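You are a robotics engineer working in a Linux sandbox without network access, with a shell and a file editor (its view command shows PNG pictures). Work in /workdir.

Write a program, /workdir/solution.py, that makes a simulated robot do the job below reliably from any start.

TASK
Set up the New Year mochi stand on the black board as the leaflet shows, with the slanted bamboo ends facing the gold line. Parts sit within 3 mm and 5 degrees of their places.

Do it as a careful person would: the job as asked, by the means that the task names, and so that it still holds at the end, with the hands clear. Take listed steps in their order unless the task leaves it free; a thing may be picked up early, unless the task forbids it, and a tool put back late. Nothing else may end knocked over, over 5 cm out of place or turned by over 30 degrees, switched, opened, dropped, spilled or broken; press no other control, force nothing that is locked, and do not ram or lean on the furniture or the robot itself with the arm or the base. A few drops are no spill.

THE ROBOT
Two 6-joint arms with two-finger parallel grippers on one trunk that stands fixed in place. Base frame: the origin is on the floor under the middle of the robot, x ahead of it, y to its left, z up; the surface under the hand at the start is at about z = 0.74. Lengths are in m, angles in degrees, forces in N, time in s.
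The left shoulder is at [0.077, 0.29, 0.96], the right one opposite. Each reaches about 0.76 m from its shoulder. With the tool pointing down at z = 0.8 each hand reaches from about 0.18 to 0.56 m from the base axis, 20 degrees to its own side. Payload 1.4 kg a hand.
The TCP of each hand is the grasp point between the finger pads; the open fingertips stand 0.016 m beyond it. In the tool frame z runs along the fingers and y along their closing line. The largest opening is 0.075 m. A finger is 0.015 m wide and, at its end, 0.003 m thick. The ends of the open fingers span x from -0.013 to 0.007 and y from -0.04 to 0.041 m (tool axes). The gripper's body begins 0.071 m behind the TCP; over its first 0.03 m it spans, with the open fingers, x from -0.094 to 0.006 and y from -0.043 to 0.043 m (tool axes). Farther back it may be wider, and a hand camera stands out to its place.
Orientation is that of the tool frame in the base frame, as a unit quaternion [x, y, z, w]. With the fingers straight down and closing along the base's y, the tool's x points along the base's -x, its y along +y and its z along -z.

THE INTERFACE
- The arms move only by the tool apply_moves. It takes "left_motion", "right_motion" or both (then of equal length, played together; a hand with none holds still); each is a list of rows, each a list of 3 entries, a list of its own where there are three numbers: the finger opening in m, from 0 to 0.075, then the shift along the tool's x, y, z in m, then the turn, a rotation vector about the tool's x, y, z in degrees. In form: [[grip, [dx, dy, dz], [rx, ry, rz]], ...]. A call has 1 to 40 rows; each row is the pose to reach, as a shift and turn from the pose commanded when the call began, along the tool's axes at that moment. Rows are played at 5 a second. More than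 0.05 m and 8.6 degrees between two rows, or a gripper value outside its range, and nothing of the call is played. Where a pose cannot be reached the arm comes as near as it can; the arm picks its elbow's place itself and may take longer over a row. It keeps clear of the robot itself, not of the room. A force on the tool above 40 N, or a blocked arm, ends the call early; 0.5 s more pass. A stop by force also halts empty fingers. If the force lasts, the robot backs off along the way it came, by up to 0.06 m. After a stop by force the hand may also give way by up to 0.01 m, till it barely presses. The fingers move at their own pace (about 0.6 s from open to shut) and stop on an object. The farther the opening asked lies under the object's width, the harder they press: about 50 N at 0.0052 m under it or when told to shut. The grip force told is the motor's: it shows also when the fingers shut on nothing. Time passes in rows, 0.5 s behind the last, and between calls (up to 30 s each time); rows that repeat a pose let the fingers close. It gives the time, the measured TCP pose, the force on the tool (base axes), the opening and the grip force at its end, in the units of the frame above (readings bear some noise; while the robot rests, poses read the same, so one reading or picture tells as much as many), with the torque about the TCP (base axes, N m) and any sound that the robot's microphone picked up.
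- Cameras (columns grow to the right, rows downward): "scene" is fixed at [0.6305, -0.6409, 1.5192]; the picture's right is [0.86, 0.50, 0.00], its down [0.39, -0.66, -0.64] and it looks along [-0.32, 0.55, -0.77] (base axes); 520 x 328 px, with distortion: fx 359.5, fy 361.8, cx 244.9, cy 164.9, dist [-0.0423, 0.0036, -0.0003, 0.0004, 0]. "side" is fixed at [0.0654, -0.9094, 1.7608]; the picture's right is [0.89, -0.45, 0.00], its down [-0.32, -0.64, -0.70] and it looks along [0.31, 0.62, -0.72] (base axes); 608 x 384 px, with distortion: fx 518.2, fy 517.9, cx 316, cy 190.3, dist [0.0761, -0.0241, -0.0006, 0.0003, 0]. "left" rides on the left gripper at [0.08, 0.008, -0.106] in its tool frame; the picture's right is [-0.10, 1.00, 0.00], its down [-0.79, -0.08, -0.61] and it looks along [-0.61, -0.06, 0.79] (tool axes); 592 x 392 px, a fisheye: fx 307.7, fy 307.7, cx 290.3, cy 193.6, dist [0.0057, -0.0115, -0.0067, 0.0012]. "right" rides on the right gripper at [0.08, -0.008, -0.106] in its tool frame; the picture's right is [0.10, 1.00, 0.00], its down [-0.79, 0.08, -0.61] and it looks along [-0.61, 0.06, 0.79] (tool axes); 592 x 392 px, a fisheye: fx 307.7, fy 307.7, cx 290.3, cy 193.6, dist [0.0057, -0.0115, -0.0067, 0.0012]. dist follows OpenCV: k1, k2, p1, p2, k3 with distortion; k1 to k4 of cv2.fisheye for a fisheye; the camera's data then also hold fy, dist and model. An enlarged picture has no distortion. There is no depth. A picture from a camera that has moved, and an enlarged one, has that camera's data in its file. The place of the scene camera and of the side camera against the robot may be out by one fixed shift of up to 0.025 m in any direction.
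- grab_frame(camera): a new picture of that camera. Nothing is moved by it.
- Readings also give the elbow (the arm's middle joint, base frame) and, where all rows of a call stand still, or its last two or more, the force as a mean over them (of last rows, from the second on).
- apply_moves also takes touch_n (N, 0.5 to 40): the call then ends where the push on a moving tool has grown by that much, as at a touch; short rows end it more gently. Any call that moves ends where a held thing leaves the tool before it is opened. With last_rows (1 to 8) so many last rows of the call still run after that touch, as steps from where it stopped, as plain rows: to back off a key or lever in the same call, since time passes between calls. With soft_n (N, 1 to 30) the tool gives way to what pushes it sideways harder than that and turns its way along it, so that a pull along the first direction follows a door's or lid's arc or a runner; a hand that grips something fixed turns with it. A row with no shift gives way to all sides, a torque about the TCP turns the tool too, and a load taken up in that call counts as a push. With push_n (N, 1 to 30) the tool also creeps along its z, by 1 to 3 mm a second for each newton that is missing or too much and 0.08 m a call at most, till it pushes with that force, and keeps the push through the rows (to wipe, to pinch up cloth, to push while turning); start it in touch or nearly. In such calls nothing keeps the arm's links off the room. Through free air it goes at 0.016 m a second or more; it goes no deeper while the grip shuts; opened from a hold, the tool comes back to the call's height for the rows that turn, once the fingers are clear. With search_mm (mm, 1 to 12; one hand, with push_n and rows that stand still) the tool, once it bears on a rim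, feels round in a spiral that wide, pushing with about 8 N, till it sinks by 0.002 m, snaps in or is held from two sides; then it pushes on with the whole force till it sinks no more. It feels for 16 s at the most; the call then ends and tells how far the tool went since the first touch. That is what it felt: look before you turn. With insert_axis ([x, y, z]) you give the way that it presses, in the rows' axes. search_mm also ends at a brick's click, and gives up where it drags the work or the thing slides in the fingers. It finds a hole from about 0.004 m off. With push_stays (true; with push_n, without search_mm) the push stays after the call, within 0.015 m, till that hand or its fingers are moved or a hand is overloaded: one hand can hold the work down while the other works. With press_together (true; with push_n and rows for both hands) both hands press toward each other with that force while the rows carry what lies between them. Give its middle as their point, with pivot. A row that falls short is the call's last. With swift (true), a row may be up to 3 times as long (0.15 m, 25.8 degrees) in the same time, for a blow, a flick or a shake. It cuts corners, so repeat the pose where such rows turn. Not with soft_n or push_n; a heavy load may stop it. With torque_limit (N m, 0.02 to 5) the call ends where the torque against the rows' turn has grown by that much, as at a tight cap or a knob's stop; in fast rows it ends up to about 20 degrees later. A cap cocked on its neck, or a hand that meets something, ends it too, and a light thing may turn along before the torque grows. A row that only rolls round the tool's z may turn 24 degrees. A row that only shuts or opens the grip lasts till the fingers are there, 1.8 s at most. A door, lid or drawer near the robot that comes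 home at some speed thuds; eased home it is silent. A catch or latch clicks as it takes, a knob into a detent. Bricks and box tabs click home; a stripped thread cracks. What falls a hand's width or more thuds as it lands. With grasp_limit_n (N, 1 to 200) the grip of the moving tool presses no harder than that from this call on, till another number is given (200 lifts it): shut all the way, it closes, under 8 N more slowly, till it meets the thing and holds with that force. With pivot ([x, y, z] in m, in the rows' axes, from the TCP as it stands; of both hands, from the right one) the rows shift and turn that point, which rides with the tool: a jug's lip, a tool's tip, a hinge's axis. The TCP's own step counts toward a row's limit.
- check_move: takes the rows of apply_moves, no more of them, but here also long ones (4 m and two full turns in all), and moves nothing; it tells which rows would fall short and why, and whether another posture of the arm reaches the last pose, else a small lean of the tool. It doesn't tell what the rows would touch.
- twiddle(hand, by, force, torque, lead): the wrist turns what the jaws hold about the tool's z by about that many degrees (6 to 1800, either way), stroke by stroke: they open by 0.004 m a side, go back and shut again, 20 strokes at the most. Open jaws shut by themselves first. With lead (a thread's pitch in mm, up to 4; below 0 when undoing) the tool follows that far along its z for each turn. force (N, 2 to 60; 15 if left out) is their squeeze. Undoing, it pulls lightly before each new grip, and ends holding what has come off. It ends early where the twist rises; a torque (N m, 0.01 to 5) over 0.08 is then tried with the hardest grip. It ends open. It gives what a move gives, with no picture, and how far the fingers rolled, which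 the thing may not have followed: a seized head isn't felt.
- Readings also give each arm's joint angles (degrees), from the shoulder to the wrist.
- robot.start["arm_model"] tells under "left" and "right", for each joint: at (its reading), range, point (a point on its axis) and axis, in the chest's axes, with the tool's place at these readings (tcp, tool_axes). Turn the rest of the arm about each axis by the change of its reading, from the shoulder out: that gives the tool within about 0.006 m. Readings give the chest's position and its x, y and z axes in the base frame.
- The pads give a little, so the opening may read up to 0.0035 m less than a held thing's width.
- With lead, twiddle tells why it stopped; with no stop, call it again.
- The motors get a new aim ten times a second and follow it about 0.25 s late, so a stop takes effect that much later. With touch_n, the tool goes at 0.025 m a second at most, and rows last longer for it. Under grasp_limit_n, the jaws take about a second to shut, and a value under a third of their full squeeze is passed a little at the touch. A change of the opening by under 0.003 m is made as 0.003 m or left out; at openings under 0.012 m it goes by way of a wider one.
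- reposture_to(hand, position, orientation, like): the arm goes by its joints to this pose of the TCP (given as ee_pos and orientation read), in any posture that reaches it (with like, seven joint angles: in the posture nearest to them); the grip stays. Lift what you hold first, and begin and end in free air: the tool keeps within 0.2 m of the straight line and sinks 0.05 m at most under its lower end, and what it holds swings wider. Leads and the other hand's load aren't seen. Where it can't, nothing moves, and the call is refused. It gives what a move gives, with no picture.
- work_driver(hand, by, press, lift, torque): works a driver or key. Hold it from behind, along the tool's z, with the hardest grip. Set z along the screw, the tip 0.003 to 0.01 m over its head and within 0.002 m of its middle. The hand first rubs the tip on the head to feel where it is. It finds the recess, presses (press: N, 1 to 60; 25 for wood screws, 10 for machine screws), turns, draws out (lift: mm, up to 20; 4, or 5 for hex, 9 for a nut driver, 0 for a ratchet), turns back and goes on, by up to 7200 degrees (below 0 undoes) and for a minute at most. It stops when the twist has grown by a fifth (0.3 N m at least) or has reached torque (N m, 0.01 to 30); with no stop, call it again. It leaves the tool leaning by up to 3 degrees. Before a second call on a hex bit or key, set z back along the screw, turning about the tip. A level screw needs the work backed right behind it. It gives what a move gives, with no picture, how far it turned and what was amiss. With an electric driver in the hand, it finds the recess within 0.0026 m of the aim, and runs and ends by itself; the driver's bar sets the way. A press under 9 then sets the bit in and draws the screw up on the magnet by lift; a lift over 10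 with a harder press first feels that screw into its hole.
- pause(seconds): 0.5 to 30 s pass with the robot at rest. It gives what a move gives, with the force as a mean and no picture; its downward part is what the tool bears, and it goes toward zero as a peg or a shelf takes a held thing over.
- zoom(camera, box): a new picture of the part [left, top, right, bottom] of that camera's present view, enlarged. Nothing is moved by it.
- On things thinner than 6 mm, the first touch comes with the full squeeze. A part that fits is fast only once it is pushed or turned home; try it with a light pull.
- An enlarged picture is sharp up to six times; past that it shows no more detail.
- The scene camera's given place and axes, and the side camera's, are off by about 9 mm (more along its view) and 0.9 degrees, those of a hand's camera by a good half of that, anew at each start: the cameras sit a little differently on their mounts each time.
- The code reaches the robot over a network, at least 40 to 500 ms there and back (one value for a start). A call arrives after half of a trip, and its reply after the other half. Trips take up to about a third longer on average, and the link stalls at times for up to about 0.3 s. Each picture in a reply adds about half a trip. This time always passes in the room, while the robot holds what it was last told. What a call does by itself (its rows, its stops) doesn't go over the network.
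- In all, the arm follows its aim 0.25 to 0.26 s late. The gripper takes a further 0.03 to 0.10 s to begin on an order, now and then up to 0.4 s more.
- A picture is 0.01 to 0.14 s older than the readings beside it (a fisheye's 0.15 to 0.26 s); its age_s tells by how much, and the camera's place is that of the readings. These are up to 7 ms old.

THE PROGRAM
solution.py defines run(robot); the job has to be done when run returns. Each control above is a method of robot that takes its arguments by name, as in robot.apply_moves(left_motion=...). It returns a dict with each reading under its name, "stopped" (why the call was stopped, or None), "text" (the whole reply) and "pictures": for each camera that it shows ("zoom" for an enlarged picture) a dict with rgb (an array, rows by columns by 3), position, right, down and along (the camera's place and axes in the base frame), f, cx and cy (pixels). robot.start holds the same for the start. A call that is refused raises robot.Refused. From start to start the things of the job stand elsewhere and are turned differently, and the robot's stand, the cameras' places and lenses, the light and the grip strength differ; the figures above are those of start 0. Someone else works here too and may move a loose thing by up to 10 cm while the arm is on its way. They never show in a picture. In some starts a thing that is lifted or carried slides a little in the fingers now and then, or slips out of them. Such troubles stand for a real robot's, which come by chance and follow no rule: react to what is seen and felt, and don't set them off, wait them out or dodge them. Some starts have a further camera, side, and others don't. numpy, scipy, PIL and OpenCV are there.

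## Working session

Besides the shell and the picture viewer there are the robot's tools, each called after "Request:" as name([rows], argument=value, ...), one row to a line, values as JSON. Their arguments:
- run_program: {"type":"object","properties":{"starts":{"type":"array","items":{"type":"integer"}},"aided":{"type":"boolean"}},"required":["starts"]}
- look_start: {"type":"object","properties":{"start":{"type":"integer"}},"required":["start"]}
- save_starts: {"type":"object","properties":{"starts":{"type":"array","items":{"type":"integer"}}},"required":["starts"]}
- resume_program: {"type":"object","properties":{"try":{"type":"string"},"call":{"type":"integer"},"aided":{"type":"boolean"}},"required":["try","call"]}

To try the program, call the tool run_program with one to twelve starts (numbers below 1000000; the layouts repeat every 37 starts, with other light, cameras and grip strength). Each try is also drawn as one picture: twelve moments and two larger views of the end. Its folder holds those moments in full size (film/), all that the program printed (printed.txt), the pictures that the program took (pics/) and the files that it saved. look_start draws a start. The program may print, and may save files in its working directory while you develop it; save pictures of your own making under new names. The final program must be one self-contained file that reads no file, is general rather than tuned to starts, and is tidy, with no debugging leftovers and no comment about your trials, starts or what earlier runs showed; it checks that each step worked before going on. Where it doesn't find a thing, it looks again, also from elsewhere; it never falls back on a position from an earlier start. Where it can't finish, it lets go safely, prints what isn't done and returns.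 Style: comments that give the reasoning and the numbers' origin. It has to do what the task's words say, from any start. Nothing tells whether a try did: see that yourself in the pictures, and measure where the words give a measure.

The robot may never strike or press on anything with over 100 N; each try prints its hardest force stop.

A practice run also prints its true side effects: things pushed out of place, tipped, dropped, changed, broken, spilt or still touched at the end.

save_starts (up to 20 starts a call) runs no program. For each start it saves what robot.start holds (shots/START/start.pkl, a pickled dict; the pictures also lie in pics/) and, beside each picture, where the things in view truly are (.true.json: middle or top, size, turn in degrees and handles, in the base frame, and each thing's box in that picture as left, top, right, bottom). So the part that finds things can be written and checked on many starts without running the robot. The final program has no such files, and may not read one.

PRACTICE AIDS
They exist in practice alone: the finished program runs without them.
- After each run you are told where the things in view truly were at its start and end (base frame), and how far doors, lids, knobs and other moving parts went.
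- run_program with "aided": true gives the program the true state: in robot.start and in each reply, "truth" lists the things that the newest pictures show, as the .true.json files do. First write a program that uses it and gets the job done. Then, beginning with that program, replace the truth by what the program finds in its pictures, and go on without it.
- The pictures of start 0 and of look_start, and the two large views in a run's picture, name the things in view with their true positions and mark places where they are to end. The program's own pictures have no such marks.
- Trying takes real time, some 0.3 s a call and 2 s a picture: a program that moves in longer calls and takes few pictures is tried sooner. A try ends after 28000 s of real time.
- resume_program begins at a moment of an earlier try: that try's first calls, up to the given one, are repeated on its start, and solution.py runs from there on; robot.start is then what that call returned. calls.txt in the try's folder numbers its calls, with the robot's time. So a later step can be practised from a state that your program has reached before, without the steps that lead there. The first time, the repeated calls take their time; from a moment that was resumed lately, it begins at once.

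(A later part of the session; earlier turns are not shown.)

```bash
cd /workdir; for s in 74 75 77 81; do echo == $s; grep CYC runs/026_start$s/log.txt | cut -d' ' -f3- | sed -E 's/\([0-9.]+\)//2g' | paste - - | cut -c1-130; done
```

```text
== 74
l 51.5/2.2(1.6) P50.2/2.2 50.2/2.3 50.2/2.5	l 50.7/6.6(1.6) P49.8/2.5 49.8/2.1 49.8/2.0
l 51.6/1.3(1.6) P47.4/3.9 47.4/4.5 47.4/4.4	l 49.7/2.7(1.6) P49.7/2.2 49.7/2.4 49.7/1.9
l 50.1/6.7(1.4) P49.0/2.8 49.0/2.2 49.0/2.1	l 49.1/2.5(1.7) P49.1/2.2 49.0/2.3 49.0/2.2
l 48.9/2.6(1.7) P48.8/2.7 48.8/2.0 48.8/2.2	l 48.8/2.8(1.6) P48.7/2.6 48.7/3.1 48.7/2.6
l 48.9/3.0(1.7) P48.8/2.3 48.8/1.9 48.8/2.0	l 48.8/2.6(1.8) P48.7/2.4 48.7/2.4 48.7/2.1
l 48.8/2.7(1.8) P48.8/2.7 48.8/3.0 48.8/2.0	l 48.7/2.6(1.8) P48.6/2.3 48.5/2.0 48.5/1.9
l 49.4/2.2(1.8) P49.4/2.2 49.4/1.8 49.4/2.2	l 49.1/2.0(1.9) P49.1/2.3 49.1/2.8 49.1/2.3
l 49.2/2.2(1.7) P49.1/1.7 49.1/1.9 49.1/2.0	l 49.0/2.7(1.7) P48.9/1.7 48.9/2.8 48.9/2.3
l 48.3/2.9(1.9) P48.3/2.4 48.3/2.5 48.3/3.4	l 49.2/2.3(1.9) P49.3/2.9 49.2/1.9 49.2/1.9
l 49.3/1.8(1.8) P49.3/1.9 45.3/5.4 45.4/5.2	l 49.2/2.2(1.8) P49.2/2.4 49.1/1.9 49.1/2.3
l 49.2/2.1(1.8) P49.2/2.7 49.3/2.5 49.3/2.4	l 48.7/2.1(2.0) P48.6/2.8 48.6/2.9 48.6/2.7
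l 48.9/2.0(1.8) P48.8/2.4 48.8/3.4 48.8/2.3	l 48.8/2.2(1.8) P48.8/2.5 48.8/2.7 48.8/2.5
l 49.0/2.7(1.6) P48.9/2.1 48.9/2.2 48.9/2.5	l 49.1/2.3(1.9) P49.2/2.6 49.2/2.2 49.1/2.3
l 49.2/2.2(1.7) P49.1/2.1 49.1/1.9 49.1/2.6	l 49.2/1.9(1.7) P49.2/2.0 49.2/2.3 49.2/2.5
l 49.1/2.0(1.7) P49.1/1.9 49.1/1.8 49.0/1.8	l 48.9/2.4(1.8) P48.9/2.4 48.9/2.1 48.9/2.3
s 39.2/2.3(1.5) P39.2/2.4 39.2/1.9 39.2/2.2	s 38.7/1.9(1.7) P38.7/1.9 38.7/1.8 38.7/2.5
s 38.2/2.2(1.5) P38.2/2.4 38.2/2.0 38.2/2.5	s 38.3/2.1(1.6) P38.3/2.2 38.3/2.2 38.3/2.5
s 38.2/2.0(1.6) P38.3/2.1 38.3/1.9 38.3/2.0	s 38.1/1.9(1.6) P38.1/2.2 38.1/2.0 38.1/2.0
s 37.5/2.0(1.6) P37.6/2.6 37.6/2.0 37.6/2.0	s 37.3/2.3(1.6) P37.3/2.6 37.3/2.6 37.3/2.5
s 37.0/2.6(1.6) P37.1/2.3 37.1/2.5 37.1/2.4	s 36.4/3.9(1.4) P36.2/3.8 36.2/3.5 36.2/3.8
s 37.0/2.8(1.6) P37.0/2.8 37.0/2.9 37.0/2.5	s 37.7/1.9(1.7) P37.7/1.9 37.7/2.3 37.7/2.6
s 36.7/3.2(1.7) P36.7/3.9 36.7/3.5 36.7/3.4	s 36.6/3.6(1.7) P36.6/3.2 36.6/2.7 36.6/2.5
s 37.5/1.9(1.7) P37.5/2.3 37.5/1.9 37.5/2.7	s 37.2/2.3(1.6) P37.2/2.1 37.2/2.9 37.2/2.7
== 75
l 50.8/2.3(2.3) 50.8/2.3 50.8/2.8	l 50.9/2.0(2.4) 50.9/2.2 50.9/2.8
l 49.9/2.4(3.0) 50.0/3.3 50.0/3.3	l 53.5/13.1(2.4) 49.9/3.5 49.9/3.5
l 50.6/2.4(2.6) 50.6/1.9 50.6/2.5	l 50.6/1.9(2.7) 50.6/2.7 50.6/2.4
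l 50.6/2.1(2.6) 50.8/2.7 50.8/2.8	l 50.0/2.6(2.6) 50.0/3.5 50.0/2.7
l 49.9/2.4(2.6) 50.0/2.5 50.0/3.4	l 49.9/2.6(2.5) 49.9/2.6 49.9/3.0
l 50.0/2.9(2.5) 50.0/2.7 50.0/3.3	l 51.8/2.1(2.0) 51.8/1.5 51.8/1.9
l 51.7/2.0(2.0) 51.7/1.6 51.8/1.9	l 51.5/1.3(2.0) 51.5/1.6 51.5/1.3
l 52.0/1.6(1.9) 52.0/1.6 52.0/0.9	l 51.1/1.1(2.1) 51.1/1.6 51.1/2.0
l 49.1/2.1(2.2) 49.3/2.1 49.3/1.8	l 49.1/2.1(2.0) 49.1/2.2 49.1/1.7
l 49.0/1.4(2.1) 49.0/2.4 49.0/1.9	l 48.8/1.9(2.1) 48.8/2.4 49.0/2.8
l 50.0/1.4(2.6) 50.0/2.0 50.0/1.0	l 48.8/2.6(2.2) 48.8/2.4 48.8/2.2
l 48.8/1.9(2.3) 48.8/2.6 48.8/2.5	l 49.0/2.2(2.2) 49.0/2.3 49.0/2.1
l 48.8/2.2(2.0) 48.8/2.5 48.8/2.2	l 48.8/2.3(2.1) 48.8/2.3 48.8/2.0
l 48.8/2.2(2.3) 48.8/2.1 48.8/2.2	l 47.5/2.2(2.7) 47.7/3.0 47.7/3.4
l 50.6/1.7(2.0) 50.6/2.3 50.6/1.2	l 48.6/2.5(2.1) 48.8/3.1 48.8/2.7
s 39.8/2.2(1.9) 39.8/1.9 39.8/2.0	s 40.3/2.5(2.0) 40.3/2.5 40.3/1.4
s 39.4/1.7(2.4) 39.4/1.9 39.2/1.6	s 39.2/1.6(1.8) 39.1/0.2 39.1/0.5
s 35.5/3.7(2.5) 35.5/3.2 35.5/3.0	s 36.0/3.2(2.3) 36.0/3.0 36.0/2.3
s 35.8/15.3(2.6) 32.0/5.0 32.2/5.5	s 35.5/1.9(2.1) 35.5/1.4 35.5/1.7
s 37.6/1.2(2.2) 33.5/4.0 33.3/4.7	s 34.6/3.8(2.8) 34.4/3.1 34.4/3.3
s 34.6/5.8(2.9) 34.0/3.7 34.0/3.4	s 33.5/12.7(2.7) 30.8/5.5 31.0/5.3
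s 33.3/4.3(2.9) 33.1/2.8 33.1/3.7	s 33.7/3.1(2.9) 33.7/2.6 33.5/2.4
s 34.6/2.4(2.4) 34.6/1.2 34.6/1.7	s 34.7/2.0(2.2) 34.6/2.0 34.6/1.7
== 77
l 49.8/2.9(3.4) 49.8/3.0 49.8/2.8	l 49.6/3.5(3.4) 49.6/3.1 49.6/3.7
l 51.1/2.6(3.5) 51.1/2.2 51.1/2.5	l 50.0/2.9(3.7) 50.0/2.9 50.0/2.8
l 49.8/2.7(3.5) 49.8/3.1 49.8/3.6	l 49.6/2.5(3.5) 49.6/3.5 49.6/3.6
l 49.6/4.0(3.5) 49.6/3.4 49.6/3.8	l 51.1/2.3(3.6) 51.1/2.2 51.1/2.2
l 50.9/2.6(3.5) 50.9/2.4 50.9/2.5	l 49.8/3.1(3.5) 49.8/3.5 49.8/3.4
l 51.3/1.7(3.5) 51.3/2.1 51.3/2.0	l 51.9/2.2(3.5) 51.9/1.8 51.9/2.1
l 51.3/2.2(3.7) 51.3/1.6 51.3/2.0	l 50.2/3.2(3.7) 50.2/3.1 50.2/3.2
l 50.0/3.1(3.6) 50.0/3.3 50.0/3.1	l 51.5/1.9(3.4) 51.5/2.3 51.5/2.0
l 51.9/2.5(3.5) 51.9/2.3 51.9/2.3	l 49.6/2.8(3.4) 49.6/3.5 49.6/3.0
l 49.4/3.6(3.4) 49.4/3.5 49.4/3.8	l 51.1/2.4(3.7) 51.1/2.6 51.1/2.6
l 52.4/1.4(3.4) 52.4/1.6 52.4/1.3	l 51.9/2.0(3.5) 51.9/2.2 51.9/1.7
l 51.3/2.7(3.5) 51.3/2.9 51.3/3.2	l 51.9/2.6(3.5) 51.9/2.6 51.9/1.9
l 49.6/2.8(3.8) 49.6/3.3 49.6/3.2	l 51.3/2.7(3.7) 51.3/2.4 51.3/1.8
l 51.7/1.9(3.6) 51.7/1.7 51.7/1.9	l 49.6/3.4(3.7) 49.6/3.3 49.6/3.4
l 50.2/2.7(3.4) 50.2/3.2 50.2/2.7	l 51.7/2.3(3.5) 51.7/2.1 51.7/2.1
s 37.2/2.6(3.7) 37.2/2.8 37.2/2.2	s 37.4/2.2(3.6) 37.4/2.2 37.4/2.3
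s 37.8/1.9(3.5) 37.8/2.0 37.8/1.6	s 37.0/1.9(3.6) 37.0/2.4 37.0/2.4
s 34.0/5.3(3.6) 34.0/5.3 34.0/5.2	s 36.7/2.1(3.7) 36.7/2.4 36.7/2.6
s 36.3/2.7(3.7) 36.3/2.5 36.3/2.5	s 34.2/4.9(3.8) 34.2/4.8 34.2/5.2
s 35.9/3.4(3.6) 35.9/3.0 35.9/3.6	s 36.5/2.5(3.7) 36.5/3.4 36.5/2.9
s 36.9/2.3(3.7) 36.9/2.3 36.9/2.5	s 36.5/2.3(3.7) 36.5/2.3 36.5/2.4
s 35.3/3.6(3.6) 35.3/3.4 35.3/3.8	s 36.9/1.9(3.6) 36.9/2.2 36.9/1.9
s 36.5/2.5(3.6) 36.5/2.8 36.5/2.4	s 36.9/2.1(3.7) 36.9/2.7 36.9/1.9
== 81
l 53.4/1.3(1.2) 52.8/2.3 52.7/1.7	l 53.4/6.6(1.0) 52.2/1.4 52.2/1.3
l 52.0/3.0(1.0) 51.8/2.4 51.7/1.8	l 53.2/12.2(1.2) 51.2/2.0 51.2/2.4
l 52.6/5.6(1.0) 51.8/2.0 51.8/2.3	l 51.8/3.2(1.2) 51.5/2.2 51.5/2.2
l 54.1/2.0(1.0) 53.6/1.4 53.5/0.5	l 52.2/3.5(1.0) 51.9/2.1 51.9/2.4
l 52.7/8.9(1.2) 51.2/2.3 51.3/2.2	l 52.5/2.6(1.1) 52.2/1.4 52.2/1.7
l 52.2/5.2(1.0) 51.6/2.0 51.6/1.6	l 51.5/4.9(1.2) 51.2/1.9 51.2/2.7
l 52.2/5.2(1.2) 51.5/1.5 51.5/1.4	l 51.4/9.1(1.2) 50.0/2.0 50.0/2.7
l 51.6/10.5(1.4) 49.9/2.5 49.9/2.7	l 51.7/3.9(1.2) 51.4/1.9 51.4/2.5
l 51.3/3.4(1.2) 50.9/2.1 50.9/2.0	l 52.2/5.6(1.2) 51.3/1.7 51.3/1.5
l 53.5/1.9(1.0) 52.7/1.0 52.7/0.8	l 53.2/1.9(1.0) 52.9/0.7 52.9/1.2
l 51.8/8.5(1.4) 49.6/3.4 49.6/2.8	l 53.0/1.8(1.2) 52.9/0.5 52.9/0.3
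l 51.4/7.0(1.2) 50.4/2.1 50.4/2.0	l 50.3/3.1(1.2) 49.9/2.0 49.9/1.9
l 51.0/4.5(1.2) 50.3/2.2 50.3/1.8	l 50.7/9.0(1.4) 49.1/2.3 49.1/2.3
l 49.9/4.8(1.4) 49.3/2.3 49.3/2.3	l 50.9/9.0(1.2) 49.6/3.1 49.6/2.0
l 49.5/8.0(1.4) 48.5/2.9 48.5/2.7	l 50.5/7.0(1.2) 49.5/2.2 49.4/2.0
s 38.3/3.7(1.2) 38.0/2.0 38.0/2.2	s 38.1/10.4(1.2) 36.2/3.5 36.2/3.8
s 39.3/2.3(1.2) 39.0/0.0 39.0/0.0	s 35.6/3.7(1.5) 35.4/2.3 35.4/2.0
s 35.7/15.0(1.9) 32.9/36.8 34.9/0.1	s 33.1/11.7(1.6) 31.5/3.7 31.5/3.4
s 30.6/4.9(2.2) 30.6/4.7 30.6/4.1	s 32.4/9.0(1.6) 31.0/3.8 31.0/4.3
s 32.9/10.6(1.6) 31.4/4.2 31.4/3.2	s 32.4/4.9(1.6) 32.0/2.8 32.0/3.0
s 32.9/9.9(1.6) 31.5/2.9 31.4/2.3	s 33.5/1.6(1.7) 32.6/10.3 32.8/1.2
s 28.9/10.3(2.3) 28.1/5.7 27.9/5.9	s 32.4/7.0(1.7) 30.9/2.0 30.9/1.6
s 32.4/1.6(1.6) 31.8/0.1 31.8/0.6	s 30.2/9.1(1.8) 29.0/3.5 29.0/3.4
```

```bash
cd /workdir; for s in 84 85; do echo == $s; grep CYC runs/026_start$s/log.txt | cut -d' ' -f3- | sed -E 's/\([0-9.]+\)//2g' | paste - - | cut -c1-140 | head -12; done
```

```text
== 84
s 40.0/2.6(6.6) 40.0/1.9 40.0/1.6	s 36.4/3.1(1.8) 36.4/2.6 36.4/2.2
s 37.4/2.1(1.9) 37.4/1.8 37.4/2.0	s 36.4/3.2(1.7) 36.4/2.9 36.4/2.8
s 36.7/2.7(1.6) 36.7/2.2 36.7/2.2	s 36.4/2.6(1.6) 36.7/2.9 36.7/3.1
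s 37.4/2.7(2.0) 37.4/1.4 37.4/2.1	s 36.7/1.9(1.9) 36.7/2.2 36.7/2.2
s 36.4/2.7(1.6) 36.4/3.0 36.4/2.4	s 36.7/2.4(1.7) 37.1/2.6 37.1/2.6
s 36.0/2.8(1.9) 36.0/2.9 36.0/3.3	s 37.1/2.1(1.8) 37.1/2.1 37.1/2.5
s 36.4/2.9(1.9) 36.4/3.0 36.4/3.1	s 37.4/1.9(1.8) 37.4/2.2 37.4/1.8
s 36.7/3.1(1.8) 36.7/2.4 36.7/2.6	s 37.1/1.5(1.7) 37.1/1.9 37.1/2.0
== 85
l 58.0/0.0(0.8) 55.1/0.1 51.3/1.3 48.7/2.3 48.7/2.4	l 57.7/0.1(1.3) 54.8/0.5 51.0/1.1 48.4/2.6 48.4/3.0
l 57.4/0.0(0.8) 54.5/0.2 50.8/1.2 48.4/3.0 48.4/3.3	l 59.2/0.0(0.8) 54.8/0.2 51.0/1.9 48.4/2.5 48.4/2.7
l 58.6/0.0(1.3) 55.7/0.0 51.9/1.0 48.4/3.1 48.4/2.6	l 58.3/0.1(1.3) 54.5/0.0 52.2/0.8 47.8/2.4 47.8/3.0
l 57.7/0.0(1.3) 54.8/0.0 51.9/1.4 48.4/2.0 48.4/2.3	l 58.3/0.0(1.3) 55.4/0.0 51.3/1.2 48.7/2.3 48.7/2.6
l 57.7/0.1(1.2) 54.5/0.6 50.8/1.4 48.4/2.0 48.4/2.9	l 59.2/0.0(0.8) 55.4/0.1 51.3/0.4 48.7/2.4 48.7/2.7
l 57.7/0.1(1.3) 54.8/0.2 51.0/0.8 48.4/2.6 48.4/2.8	l 59.2/0.1(0.8) 55.4/0.1 51.3/0.9 47.8/2.9 48.1/3.0
l 58.0/0.1(0.8) 55.1/0.5 51.3/0.7 48.7/1.8 48.7/2.7	l 57.7/0.1(0.8) 54.8/0.0 51.0/1.9 48.4/1.8 48.4/2.5
l 59.2/0.1(0.8) 55.4/0.1 51.3/0.6 47.8/2.2 47.8/2.2	l 58.0/0.0(0.8) 54.8/0.3 51.0/1.5 48.4/2.0 48.4/2.7
l 57.4/0.0(1.3) 54.5/0.4 50.8/1.6 48.1/2.0 48.1/2.7	l 58.3/0.1(1.3) 55.1/0.2 50.8/0.9 48.4/2.3 48.4/2.5
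l 59.2/0.0(0.7) 55.4/0.0 51.3/0.8 47.8/2.5 47.8/2.7	l 58.3/0.2(1.0) 55.1/0.0 50.8/1.4 48.4/2.4 48.4/2.2
l 58.3/0.0(1.3) 55.4/0.1 51.6/0.7 48.1/2.4 48.1/2.5	l 58.0/0.1(1.3) 55.1/0.0 50.2/1.3 46.4/4.4 49.0/1.0
l 58.0/0.0(1.3) 55.1/0.0 52.2/0.0 47.6/2.0 47.6/1.0	l 57.7/0.1(1.3) 54.8/0.1 51.6/0.2 47.8/1.4 48.1/1.6
```

```bash
cd /workdir && wc -l src/*.py && cat src/90_job.py
```

```text
   183 src/10_geometry.py
    75 src/20_kinematics.py
   210 src/30_arm.py
   262 src/40_vision.py
   275 src/50_shapes.py
    44 src/60_calibration.py
   356 src/70_planning.py
   165 src/80_eyes.py
   488 src/90_job.py
  2058 total


# ---------------------------------------------------------------- the job

# Poses of the tool as (ahead, outward, height, heading inward, lean), well above all that stands on the table.
PARK = 0.22, 0.52, 0.99, -50, 0
TOURS = ([(0.30, 0.44, 0.99, -10, 5), (0.36, 0.38, 1.0, 0, 27), (0.36, 0.12, 1.0, 15, 27), (0.31, 0.16, 0.99, 10, 5)],
         [(0.26, 0.30, 0.98, 25, -5), (0.38, 0.24, 1.02, -30, 25), (0.38, 0.42, 1.02, 35, 25), (0.27, 0.05, 0.98, -15, 0)])
ACCEPTED = 0.67  # of the 3 mm and 5 degrees allowed; the rest is left for the error of measuring, up to 1 mm
LET_GO = 3 * MM  # over its place, for a part that needs no pushing in: the arm's corrections must not drag it
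CAGE = 3.5 * MM  # the fan's play between the fingers as it is let go
# A mochi gives by about 2 mm for each newton, so a force limit may let the fingers sink in deep enough to dent it.
# They go to this share of its width instead, where it presses back with 3 to 4 N.
SOFT_GRIP = 0.85


def lookout(arm, ahead, outward, height, heading, lean):
    R = turn(2, arm.kin.sign * heading * DEG) @ turn(1, -lean * DEG) @ FINGERS_DOWN
    return pose(R, (ahead, -arm.kin.sign * outward, height))


def tolerances(x, y, z, degrees):
    return np.array([x * MM, y * MM, z * MM] + [degrees * DEG] * 3)


class Job:
    def __init__(self, robot):
        self.arms = [Arm(robot, side) for side in ("left", "right")]
        self.scene = Scene(self.arms)
        self.eyes = Eyes(robot, self.scene)
        self.troubles = Trouble, robot.Refused
        self.setbacks = 0  # since a part was last taken up

    # Getting about

    def move(self, arm, motion, *arguments):
        """Runs a motion. A soft load that settles in the grip is taken for a lost one; if it is still there, the motion goes on."""
        for _ in range(3):
            stopped = motion(*arguments)
            self.scene.carry_loads()
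            if stopped and "left the tool" in stopped:
                arm.await_fingers()
            for hand in self.arms:
                if hand.load and not hand.feels_load():
                    raise Lost(hand.load, "has slipped out of the fingers")
                if hand.load and abs(hand.width - hand.closed_to) > 5 * MM:
                    self.find_load(hand)
                    raise Trouble(f"the {hand.load.name} has slid far in the fingers")
            if not stopped:
                return
            if "left the tool" not in stopped:
                break
        raise Trouble(f"the {arm.side} arm: {stopped}")

    def go(self, arm, *tools):
        """Goes to the first of these poses to which there is a clear way."""
        def travel():
            way = next(filter(None, (self.scene.way(arm, arm.joints_for(T)) for T in tools)), None)
            return arm.travel(*way) if way else "no clear way"

        if arm.astray:
            arm.reposture(arm.tool())
        arm.drift = np.eye(4)
        self.move(arm, travel)

    def go_to_look(self, arm, *tools):
        arm.grip = arm.grip if arm.load else OPEN
        self.go(arm, *tools)

    def go_to_best(self, arm, viewpoints):
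        self.go_to_look(arm, *(T for _, T in sorted(viewpoints, key=lambda viewpoint: viewpoint[0])[:10]))

    def park(self, arm):
        if np.linalg.norm(offset(arm.tool(), lookout(arm, *PARK))[:3]) > 0.03:
            self.go(arm, lookout(arm, *PARK))

    # Looking round

    def tour(self, poses):
        views = []
        for arm in self.arms:
            self.park(arm.other)
            for where in poses:
                self.go_to_look(arm, lookout(arm, *where))
                views.append(self.eyes.whole(arm))
        return views

    def survey(self):
        """Looks over the table for all that isn't known; if something stays hidden, from other places too."""
        scene, views = self.scene, []
        for poses in TOURS:
            views += self.tour(poses)
            if scene.board.pose is None and not self.eyes.calibrate(views):
                continue
            if scene.leaflet.pose is None:
                self.eyes.find_leaflet(views, poses is TOURS[-1])
            # The plainest colours first: what is known can't be taken for something else.
            for part in sorted(scene.parts, key=lambda part: part.patch.colour is IS_DARK):
                found = part.pose is None and self.eyes.find(part, views)
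                if found:
                    self.note(part, found.pose)
            if all(thing.pose is not None for thing in (scene.leaflet, *scene.parts)):
                return
        for thing in scene.board, scene.due():
            if thing.pose is None:
                self.setbacks += 2
                raise Trouble(f"the {thing.name} is nowhere to be seen")

    def note(self, part, T):
        if part is self.scene.fan and T[2, 0] > 0.9:  # its faces look alike, so the upper one is taken for its front
            T = T @ standing(0, 0, 0, np.pi)
        part.pose, part.lost, hand = T, False, self.scene.hand_with(part)
        if hand:
            hand.hold = inv(hand.tool()) @ T
        elif part is self.scene.fan and lean_of(T) < 15 * DEG and not self.scene.on_board(part):
            self.scene.holder.pose = standing(*T[:2, 3], TABLE_Z, yaw_of(T))

    def find_again(self, part):
        """Looks from above, with one hand and then the other, round the place where a lost part was last."""
        last = apply(part.pose, part.middle)
        part.pose = None
        for arm in sorted(self.arms, key=lambda arm: arm.kin.sign * last[1]):
            self.park(arm.other)
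            places = self.scene.viewpoints(arm, np.array([[*last[:2], BOARD_Z]]), 0.36)
            places = [(cost + lean_of(-T), T) for cost, T in places if T[2, 3] > 0.95]
            if places:
                self.go_to_best(arm, places)
                view = self.eyes.whole(arm)
                found = self.eyes.find(part, [view], last)
                if found and sureness(found) > GOOD:
                    part.pose, seen = found.pose, None
                    if part.name == "orange":  # only enlarged does its leaf tell which way up it is
                        seen = self.eyes.measure(part, [view], spread(2, 2, 7, 10), part.tumbled(found.pose))
                    return self.note(part, found.pose if seen is None else seen)

    def watch(self, arm, part):
        """Brings a free hand's camera before a part, and before the face of the fan, whose own hand sees it edge-on."""
        points = apply(part.pose, part.points[::len(part.points) // 24 + 1])
        facing = 3 * part.pose[:3, 0] * (part is self.scene.fan)
        self.go_to_best(arm, [(cost - abs(unit(points.mean(0) - (T @ arm.seat())[:3, 3]) @ facing), T)
                              for distance in (0.23, 0.3) for cost, T in self.scene.viewpoints(arm, points, distance, [part])])

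    def look(self, arms, part, spread, guesses=None, needs_board=False):
        """Measures a part from where these hands are; over the board, against the board. None if it doesn't show."""
        views = [self.eyes.whole(arm) for arm in arms]
        if self.scene.on_board(part):
            views = [view for view in views if self.eyes.see_board(view)] or ([] if needs_board else views)
        return self.eyes.measure(part, views, spread, guesses and guesses(part.pose)) if views else None

    def see_load(self, arm, watchers):
        """Measures how a hand holds its load, which may have slid down by some 16 mm and tipped between the pads.
        Tells whether it was seen."""
        part, tool, known = arm.load, arm.tool(), arm.hold
        if part.sink:
            # A posy's stalks are in the hand's shadow and the fan is flat between the pads, so these keep their heading.
            likely = spread(2, 3, 3, 0.7 if part.turns == 1 else 3)
        else:
            pads = pose(np.c_[np.cross(tool[:3, 1], UP), tool[:3, 1], UP], apply(tool, FINGERTIPS * 2 / 3))
            arm.hold = arm.first_hold
            likely = spread_about(tool @ arm.hold, pads, (1.2, 0.5, 2.5), (4, 3, 3 if part.turns == 1 else 1))
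        if part.soft:
            narrowing = (arm.width + 2 * MM) / np.ptp(part.box[:, 0])  # the pads give by 2 mm
            part.shape = squashed(part.free_shape, inv(arm.hold)[:3, 1], narrowing)
        seen = self.look(watchers, part, likely, lambda T: [shifted(T, -drop * MM * UP) for drop in (0, 8, 16)],
                         needs_board=arm in watchers)
        if seen is not None and not part.sink and watchers == [arm]:
            # A round outline tells its direction well but not its distance; that follows from its sliding only downward.
            middle, expected = apply(seen, part.middle), apply(arm.tool() @ arm.first_hold, part.middle)
            sight = middle - (arm.tool() @ arm.seat())[:3, 3]
            seen = shifted(seen, sight * ((expected - middle)[:2] @ sight[:2]) / (sight[:2] @ sight[:2]))
        self.note(part, arm.tool() @ known if seen is None else seen)
        return seen is not None

    def find_load(self, arm):
        """Measures a load that the fingers have caught by a thinner piece, as a posy by its stalks, turning it."""
        part = arm.load
        guesses = [shifted(part.pose, -drop * MM * UP) @ standing(0, 0, 0, yaw * DEG)
                   for drop in (30, 15, 45, 60) for yaw in (0, -25, 25)]
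        seen = self.look([arm], part, spread(3, 5, 4, 15), lambda _: guesses)
        self.note(part, guesses[0] if seen is None else seen)
        arm.closed_to, arm.first_hold = arm.width, arm.hold

    # Taking

    def close_in(self, part, move, trusting=False):
        """Brings an open hand round a part, with a look before and after. Tells whether the part was as expected."""
        arm, planned, is_fan = move.arm, part.pose, part is self.scene.fan
        arm.grip = opening_for(move.width)
        self.go(arm, stand_off(part, part.pose, part.pose @ move.grip))
        # From afar, the heading of a posy or of the orange is easily mistaken; edge-on, the fan's can't be bettered.
        yaws = range(0, 360, 30) if part.turns == 1 and not is_fan else [0]
        lean = 0.7 if lean_of(planned) < 4 * DEG else 5
        seen = self.look([arm], part, spread(3, 2, lean, 1.5 if is_fan else 10),
                         lambda T: [T @ standing(0, 0, 0, yaw * DEG) for yaw in yaws])
        if seen is not None:
            self.note(part, seen)
        elif self.scene.hand_with(part):  # seen a moment ago; edge-on, it may not stand out
            trusting = True
        else:
            raise Lost(part, "isn't where it was")
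        if not near(part.pose, planned, 8, 8):
            return False
        self.move(arm, arm.approach, part.pose @ move.grip)
        seen = self.look([arm], part, spread(1.5, 1.5, 0.7, 1))
        if seen is not None and near(seen, part.pose, 5, 8):
            self.note(part, seen)
        elif not trusting:
            self.back_off(arm, part)
            return False
        return True

    def back_off(self, arm, part):
        self.move(arm, arm.line, stand_off(part, part.pose, arm.tool()), 0.05)

    def grasp(self, part, move):
        arm = move.arm
        arm.settle(part.pose @ move.grip, FINGERTIPS, tolerances(2.5, 2.5, 1.7, 4), 2)
        if part.squeeze < 7:  # from close by, the fingers meet soft food more slowly
            arm.set_grip(move.width + 4 * MM, grasp_limit_n=part.squeeze)
        arm.set_grip(SOFT_GRIP * move.width if part.soft else 0, 3, grasp_limit_n=part.squeeze)
        if part.squeeze < 7:
            arm.await_fingers()
        if not (arm.feels_load() and 0.7 * move.width - 2 * MM < arm.width < move.width + 4 * MM):
            width = arm.width
            arm.set_grip(opening_for(move.width))
            self.back_off(arm, part)
            raise Trouble(f"the fingers closed to {width / MM:.0f} mm on the {part.name}")
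        # The fingers centre the part between them, and lay the fan flat.
        hold = inv(arm.tool()) @ part.pose
        if part is self.scene.fan:
            hold = pose(rotm(np.cross((hold @ move.grip)[:3, 1], (0, 1, 0)))) @ hold
        arm.hold = arm.first_hold = shifted(hold, (0, -(hold @ move.grip)[1, 3], 0))
        arm.load, arm.span, arm.closed_to = part, move.width, arm.width
        part.done, self.setbacks = False, 0

    def take(self, part, direct):
        """Lifts a part; returns the move planned for it."""
        for attempt in range(5):
            move = self.scene.plan(part, direct)
            arm = move.arm
            self.park(arm.other)
            try:
                if self.close_in(part, move, trusting=attempt >= 2):  # from the grip, the hand may hide too much of it
                    self.grasp(part, move)
                    self.move(arm, arm.line, shifted(arm.tool(), (0.045 if part is self.scene.fan else 0.03) * UP), 0.04)
                    return move
            except self.troubles:
                part.doubt(arm, move.grip)
                raise
        raise Lost(part, "is seen somewhere else each time")

    # Putting

    def deliver(self, part, move, direct):
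        """Carries a held part to the move's goal and leaves it there. One that has slid may need a new plan."""
        for _ in range(5):
            arm = move.arm
            self.park(arm.other)
            self.go(arm, *self.stagings(move))
            watchers = [arm]
            if part is self.scene.fan or not self.see_load(arm, watchers):
                self.watch(arm.other, part)
                watchers = [arm.other] if move.taker else [arm, arm.other]
                if not self.see_load(arm, watchers) and (move.sink or move.taker):
                    if part is self.scene.parts[0]:  # while the board is bare, it may have been moved
                        self.scene.board.pose = None
                    raise Trouble(f"the {part.name} or its place doesn't show as it should")
            if not near(inv(arm.hold), move.grip, 7, 6):
                move = self.scene.plan(part, direct)
            elif move.taker:
                self.hand_over(part, move)
                move = self.scene.plan(part)
            else:
                self.put(part, move, watchers)
                return self.check(part, watchers)
        raise Trouble(f"the {part.name} doesn't get to its place")

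    def stagings(self, move):
        """Poses of the tool for the end of a carry, the best first. The fan's slot is only 12 mm from the dish,
        too near for a fast arm, so the fan stops farther back or, if that is too far for the arm, higher up."""
        arm, hover = move.arm, 0 if move.taker else move.sink + HOVER
        shifts = [(0.012, 0, hover), (0, 0, hover + 0.07)] if arm.load is self.scene.fan and move.sink else []
        tools = [shifted(move.goal, shift) @ inv(arm.hold) for shift in shifts + [(0, 0, hover)]]
        tools = [T for T in tools if arm.room(arm.joints_for(T)) > 0]
        return sorted(tools, key=lambda T: -min(arm.room(arm.joints_for(T)), 14 * DEG))

    def hand_over(self, part, move):
        if not any(self.close_in(part, move.taker, trusting) for trusting in (False, True)):
            raise Trouble(f"the other hand doesn't get to the {part.name}")
        self.grasp(part, move.taker)
        self.release(move.arm)

    def put(self, part, move, watchers):
        """Lowers a held part onto or into the move's goal, and lets go once it is there."""
        arm, sink, board = move.arm, move.sink, self.scene.board
        place = inv(board.pose) @ move.goal
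        across = 0.7 if sink or self.scene.on_board(part) else 5
        tolerance = tolerances(across, across, 3 if sink else 1.7, 2)

        def goal(height):
            return shifted(board.pose @ place, height * UP)

        def tool(height):
            return goal(height) @ inv(arm.hold)

        def miss(height):
            return offset(arm.tool() @ arm.hold, goal(height))

        for leeway in 2, 2, 3, 5:
            for _ in range(2):
                if not near(arm.tool(), tool(sink + HOVER), 5, 4):
                    self.move(arm, arm.line, tool(sink + HOVER), 0.03)
                    self.see_load(arm, watchers)
            if sink:
                self.move(arm, arm.approach, tool(sink + 6 * MM))
                if miss(sink)[2] > MM:
                    arm.settle(tool(max(miss(0)[2], sink + 3 * MM)), arm.hold[:3, 3], tolerance, 4)
                self.move(arm, arm.line, tool(-4 * MM), 0.01)
                if miss(0)[2] > 1.6 * MM:
                    self.move(arm, arm.stir, tool(-6 * MM))
                self.see_load(arm, watchers)
                arrived = miss(0)[2] < 2.6 * MM  # the ledges in the mouths hold a part 4 mm up or more
            else:
                self.move(arm, arm.approach, tool(LET_GO + MM))
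                if miss(LET_GO)[2] > 8 * MM and not self.scene.on_board(part):  # it hangs lower than thought, and has landed
                    return self.release(arm, shifted(part.pose, -miss(0)[2] * UP))
                arm.settle(tool(LET_GO), arm.hold[:3, 3], tolerance, 4)
                arrived = np.all(np.abs(miss(LET_GO)) < leeway * tolerance)
            if arrived:
                return self.release(arm, goal(0))
        self.move(arm, arm.line, tool(sink + HOVER), 0.03)
        raise Trouble(f"the {part.name} won't go into its place")

    def release(self, arm, T=None):
        part, arm.load = arm.load, None
        part.pose, part.shape = part.pose if T is None else T, part.free_shape
        if part.sink:
            arm.relax()
        if part is self.scene.fan and self.scene.in_slot():
            self.stand_fan_up(arm, inv(arm.hold), arm.span)
        arm.set_grip(opening_for(arm.span))
        self.back_off(arm, part)

    def stand_fan_up(self, arm, grip, width):
        """With its foot at the back of the slot, the fan falls forward by 3 degrees. So between nearly shut fingers it is
        tipped back by 2 degrees, which levers the foot to the front wall, and then brought upright against that wall."""
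        arm.set_grip(width + CAGE, 4)
        for back in (6, -2.5) if width < 5 * MM else ():
            self.move(arm, arm.line, self.scene.fan.pose @ pose(p=(back * MM, 0, 0)) @ grip, 0.008)

    def steady_fan(self):
        """Stands up a fan that leans forward or back in its slot, without lifting it."""
        fan, move = self.scene.fan, self.scene.steadying()
        arm = move.arm
        self.park(arm.other)
        if self.close_in(fan, move, trusting=True):
            fan.pose = move.goal
            self.stand_fan_up(arm, move.grip, move.width)
            arm.set_grip(opening_for(move.width))
            self.back_off(arm, fan)
        self.watch(arm.other, fan)
        self.check(fan, self.arms)

    # Checking

    def check(self, part, watchers):
        """Measures a part that has been let go. After three tries the margin is given up, after six the trying."""
        seen = self.look(watchers, part, spread(2, 1.5, 1.5, 3), needs_board=True)
        if seen is None:
            self.watch(watchers[0], part)
            seen = self.look(watchers[:1], part, spread(3, 1.5, 3, 5), needs_board=True)
        if seen is None:
            raise Lost(part, "isn't where it was let go")
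        self.note(part, seen)
        if self.scene.on_board(part) and part is self.scene.due():
            part.tries, part.miss = part.tries + 1, self.scene.misplacement(part, seen)
            part.done = part.miss < (ACCEPTED if part.tries < 4 else 1 if part.tries < 7 else 3)

    def inspect(self):
        """A last look at the stand from both sides, and a closer one at what seems amiss. Tells whether all is in place."""
        scene = self.scene
        points = np.array([apply(part.pose, part.middle) for part in scene.parts])
        for arm in self.arms:
            self.park(arm)
        for arm in self.arms:
            self.go_to_best(arm, [(cost - 2 * lean_of(-T), T) for cost, T in scene.viewpoints(arm, points, 0.28, scene.parts)
                                  if arm.kin.sign * (scene.board.pose - T @ arm.seat())[1, 3] > 0.12])
        views = [self.eyes.whole(arm) for arm in self.arms]
        for view in views:
            self.eyes.see_board(view)
        doubtful = [part for part in scene.parts if not self.stays(part, self.eyes.measure(part, views, spread(2, 1.5, 1.5, 3)))]
        for part in doubtful:
            arm = self.arms[int(part.pose[1, 3] < 0)]
            self.park(arm.other)
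            self.watch(arm, part)
            seen = self.look([arm], part, spread(3, 1.5, 1.5, 5))
            if not self.stays(part, seen):
                part.done = False
                if seen is None:
                    raise Lost(part, "is no longer in its place")
                self.note(part, seen)
        return scene.due() is None

    def stays(self, part, seen):
        """Whether a placed part is still in its place. Little shows of one that carries others; they speak for it."""
        covered = self.scene.topmost(part) is not part
        if seen is None:
            return covered
        return self.scene.misplacement(part, seen) < (3 if part.miss >= 1 else 1.5 if covered else 1)

    # The whole job

    def advance(self):
        """One step toward the finished stand. Tells whether it is finished."""
        scene, due = self.scene, self.scene.due()
        held = next((arm.load for arm in self.arms if arm.load), None)
        lost = next((part for part in scene.parts if part.lost and part.pose is not None), None)
        if scene.board.pose is None:
            self.survey()
        elif held:
            direct = held is due and self.setbacks < 2
            self.deliver(held, scene.plan(held, direct), direct)
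        elif lost:
            self.find_again(lost)
        elif due is None:
            return self.inspect()
        elif due.pose is None:
            self.survey()
        elif due is scene.fan and scene.tipped_in_slot() and due.tries % 3:
            self.steady_fan()
        else:
            part = scene.topmost(due)
            try:
                move = self.take(part, part is due)
            except NoGrip:
                part = scene.hindrance(part)
                move = self.take(part, False)
            self.deliver(part, move, part is due)
        return False

    def recover(self, trouble):
        """Takes note of what a trouble tells, and draws the hands away from the table."""
        self.setbacks += 1
        if isinstance(trouble, Lost) and not self.scene.hand_with(trouble.part):
            trouble.part.lost, trouble.part.done = True, False
        for arm in self.arms:
            if arm.load and not arm.feels_load():
                arm.load.lost, arm.load.shape, arm.load = True, arm.load.free_shape, None
            T = shifted(arm.tool(), 0.03 * (UP if arm.load else unit(UP - arm.tool()[:3, 2])))
            if arm.tool()[2, 3] < 0.9 and arm.room(arm.joints_for(T)) > 0:
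                arm.line(T, 0.04)

    def set_down(self, arm):
        """Leaves a part that can't be placed where it is safe or, if it can't get there, on whatever is under it."""
        part = arm.load
        with contextlib.suppress(*self.troubles):
            move = self.scene.way_out(part)
            self.go(arm, *self.stagings(move))
            self.put(part, move, [arm])
        if arm.load:
            heights = np.arange(0, 0.3, 2 * MM)
            gaps = distances(apply(part.pose, part.points) - heights[:, None, None] * UP, 0, self.scene.bodies([part]))
            arm.line(shifted(arm.tool(), -heights[np.argmax(gaps.min(1) < 0)] * UP), 0.02)
            self.release(arm)

    def work(self):
        """Does the job, or as much of it as it can, and clears the hands. Returns what isn't done."""
        finished, reason = False, "too many tries"
        for _ in range(60):
            try:
                finished = self.advance()
            except self.troubles as trouble:
                reason = str(trouble)
                with contextlib.suppress(*self.troubles):
                    self.recover(trouble)
            if finished or self.setbacks > 5:
                break
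        for arm in sorted(self.arms, key=lambda arm: arm.load is not None):
            with contextlib.suppress(*self.troubles):
                if arm.load:
                    self.set_down(arm)
                self.park(arm)
        left = [part.name for part in self.scene.parts if not part.done or part.miss >= 1]
        return [f"not in its place: {', '.join(left)}"] * bool(left) + [f"not finished: {reason}"] * (not finished)


def run(robot):
    print("; ".join(Job(robot).work()) or "The mochi stand is set up.")
```

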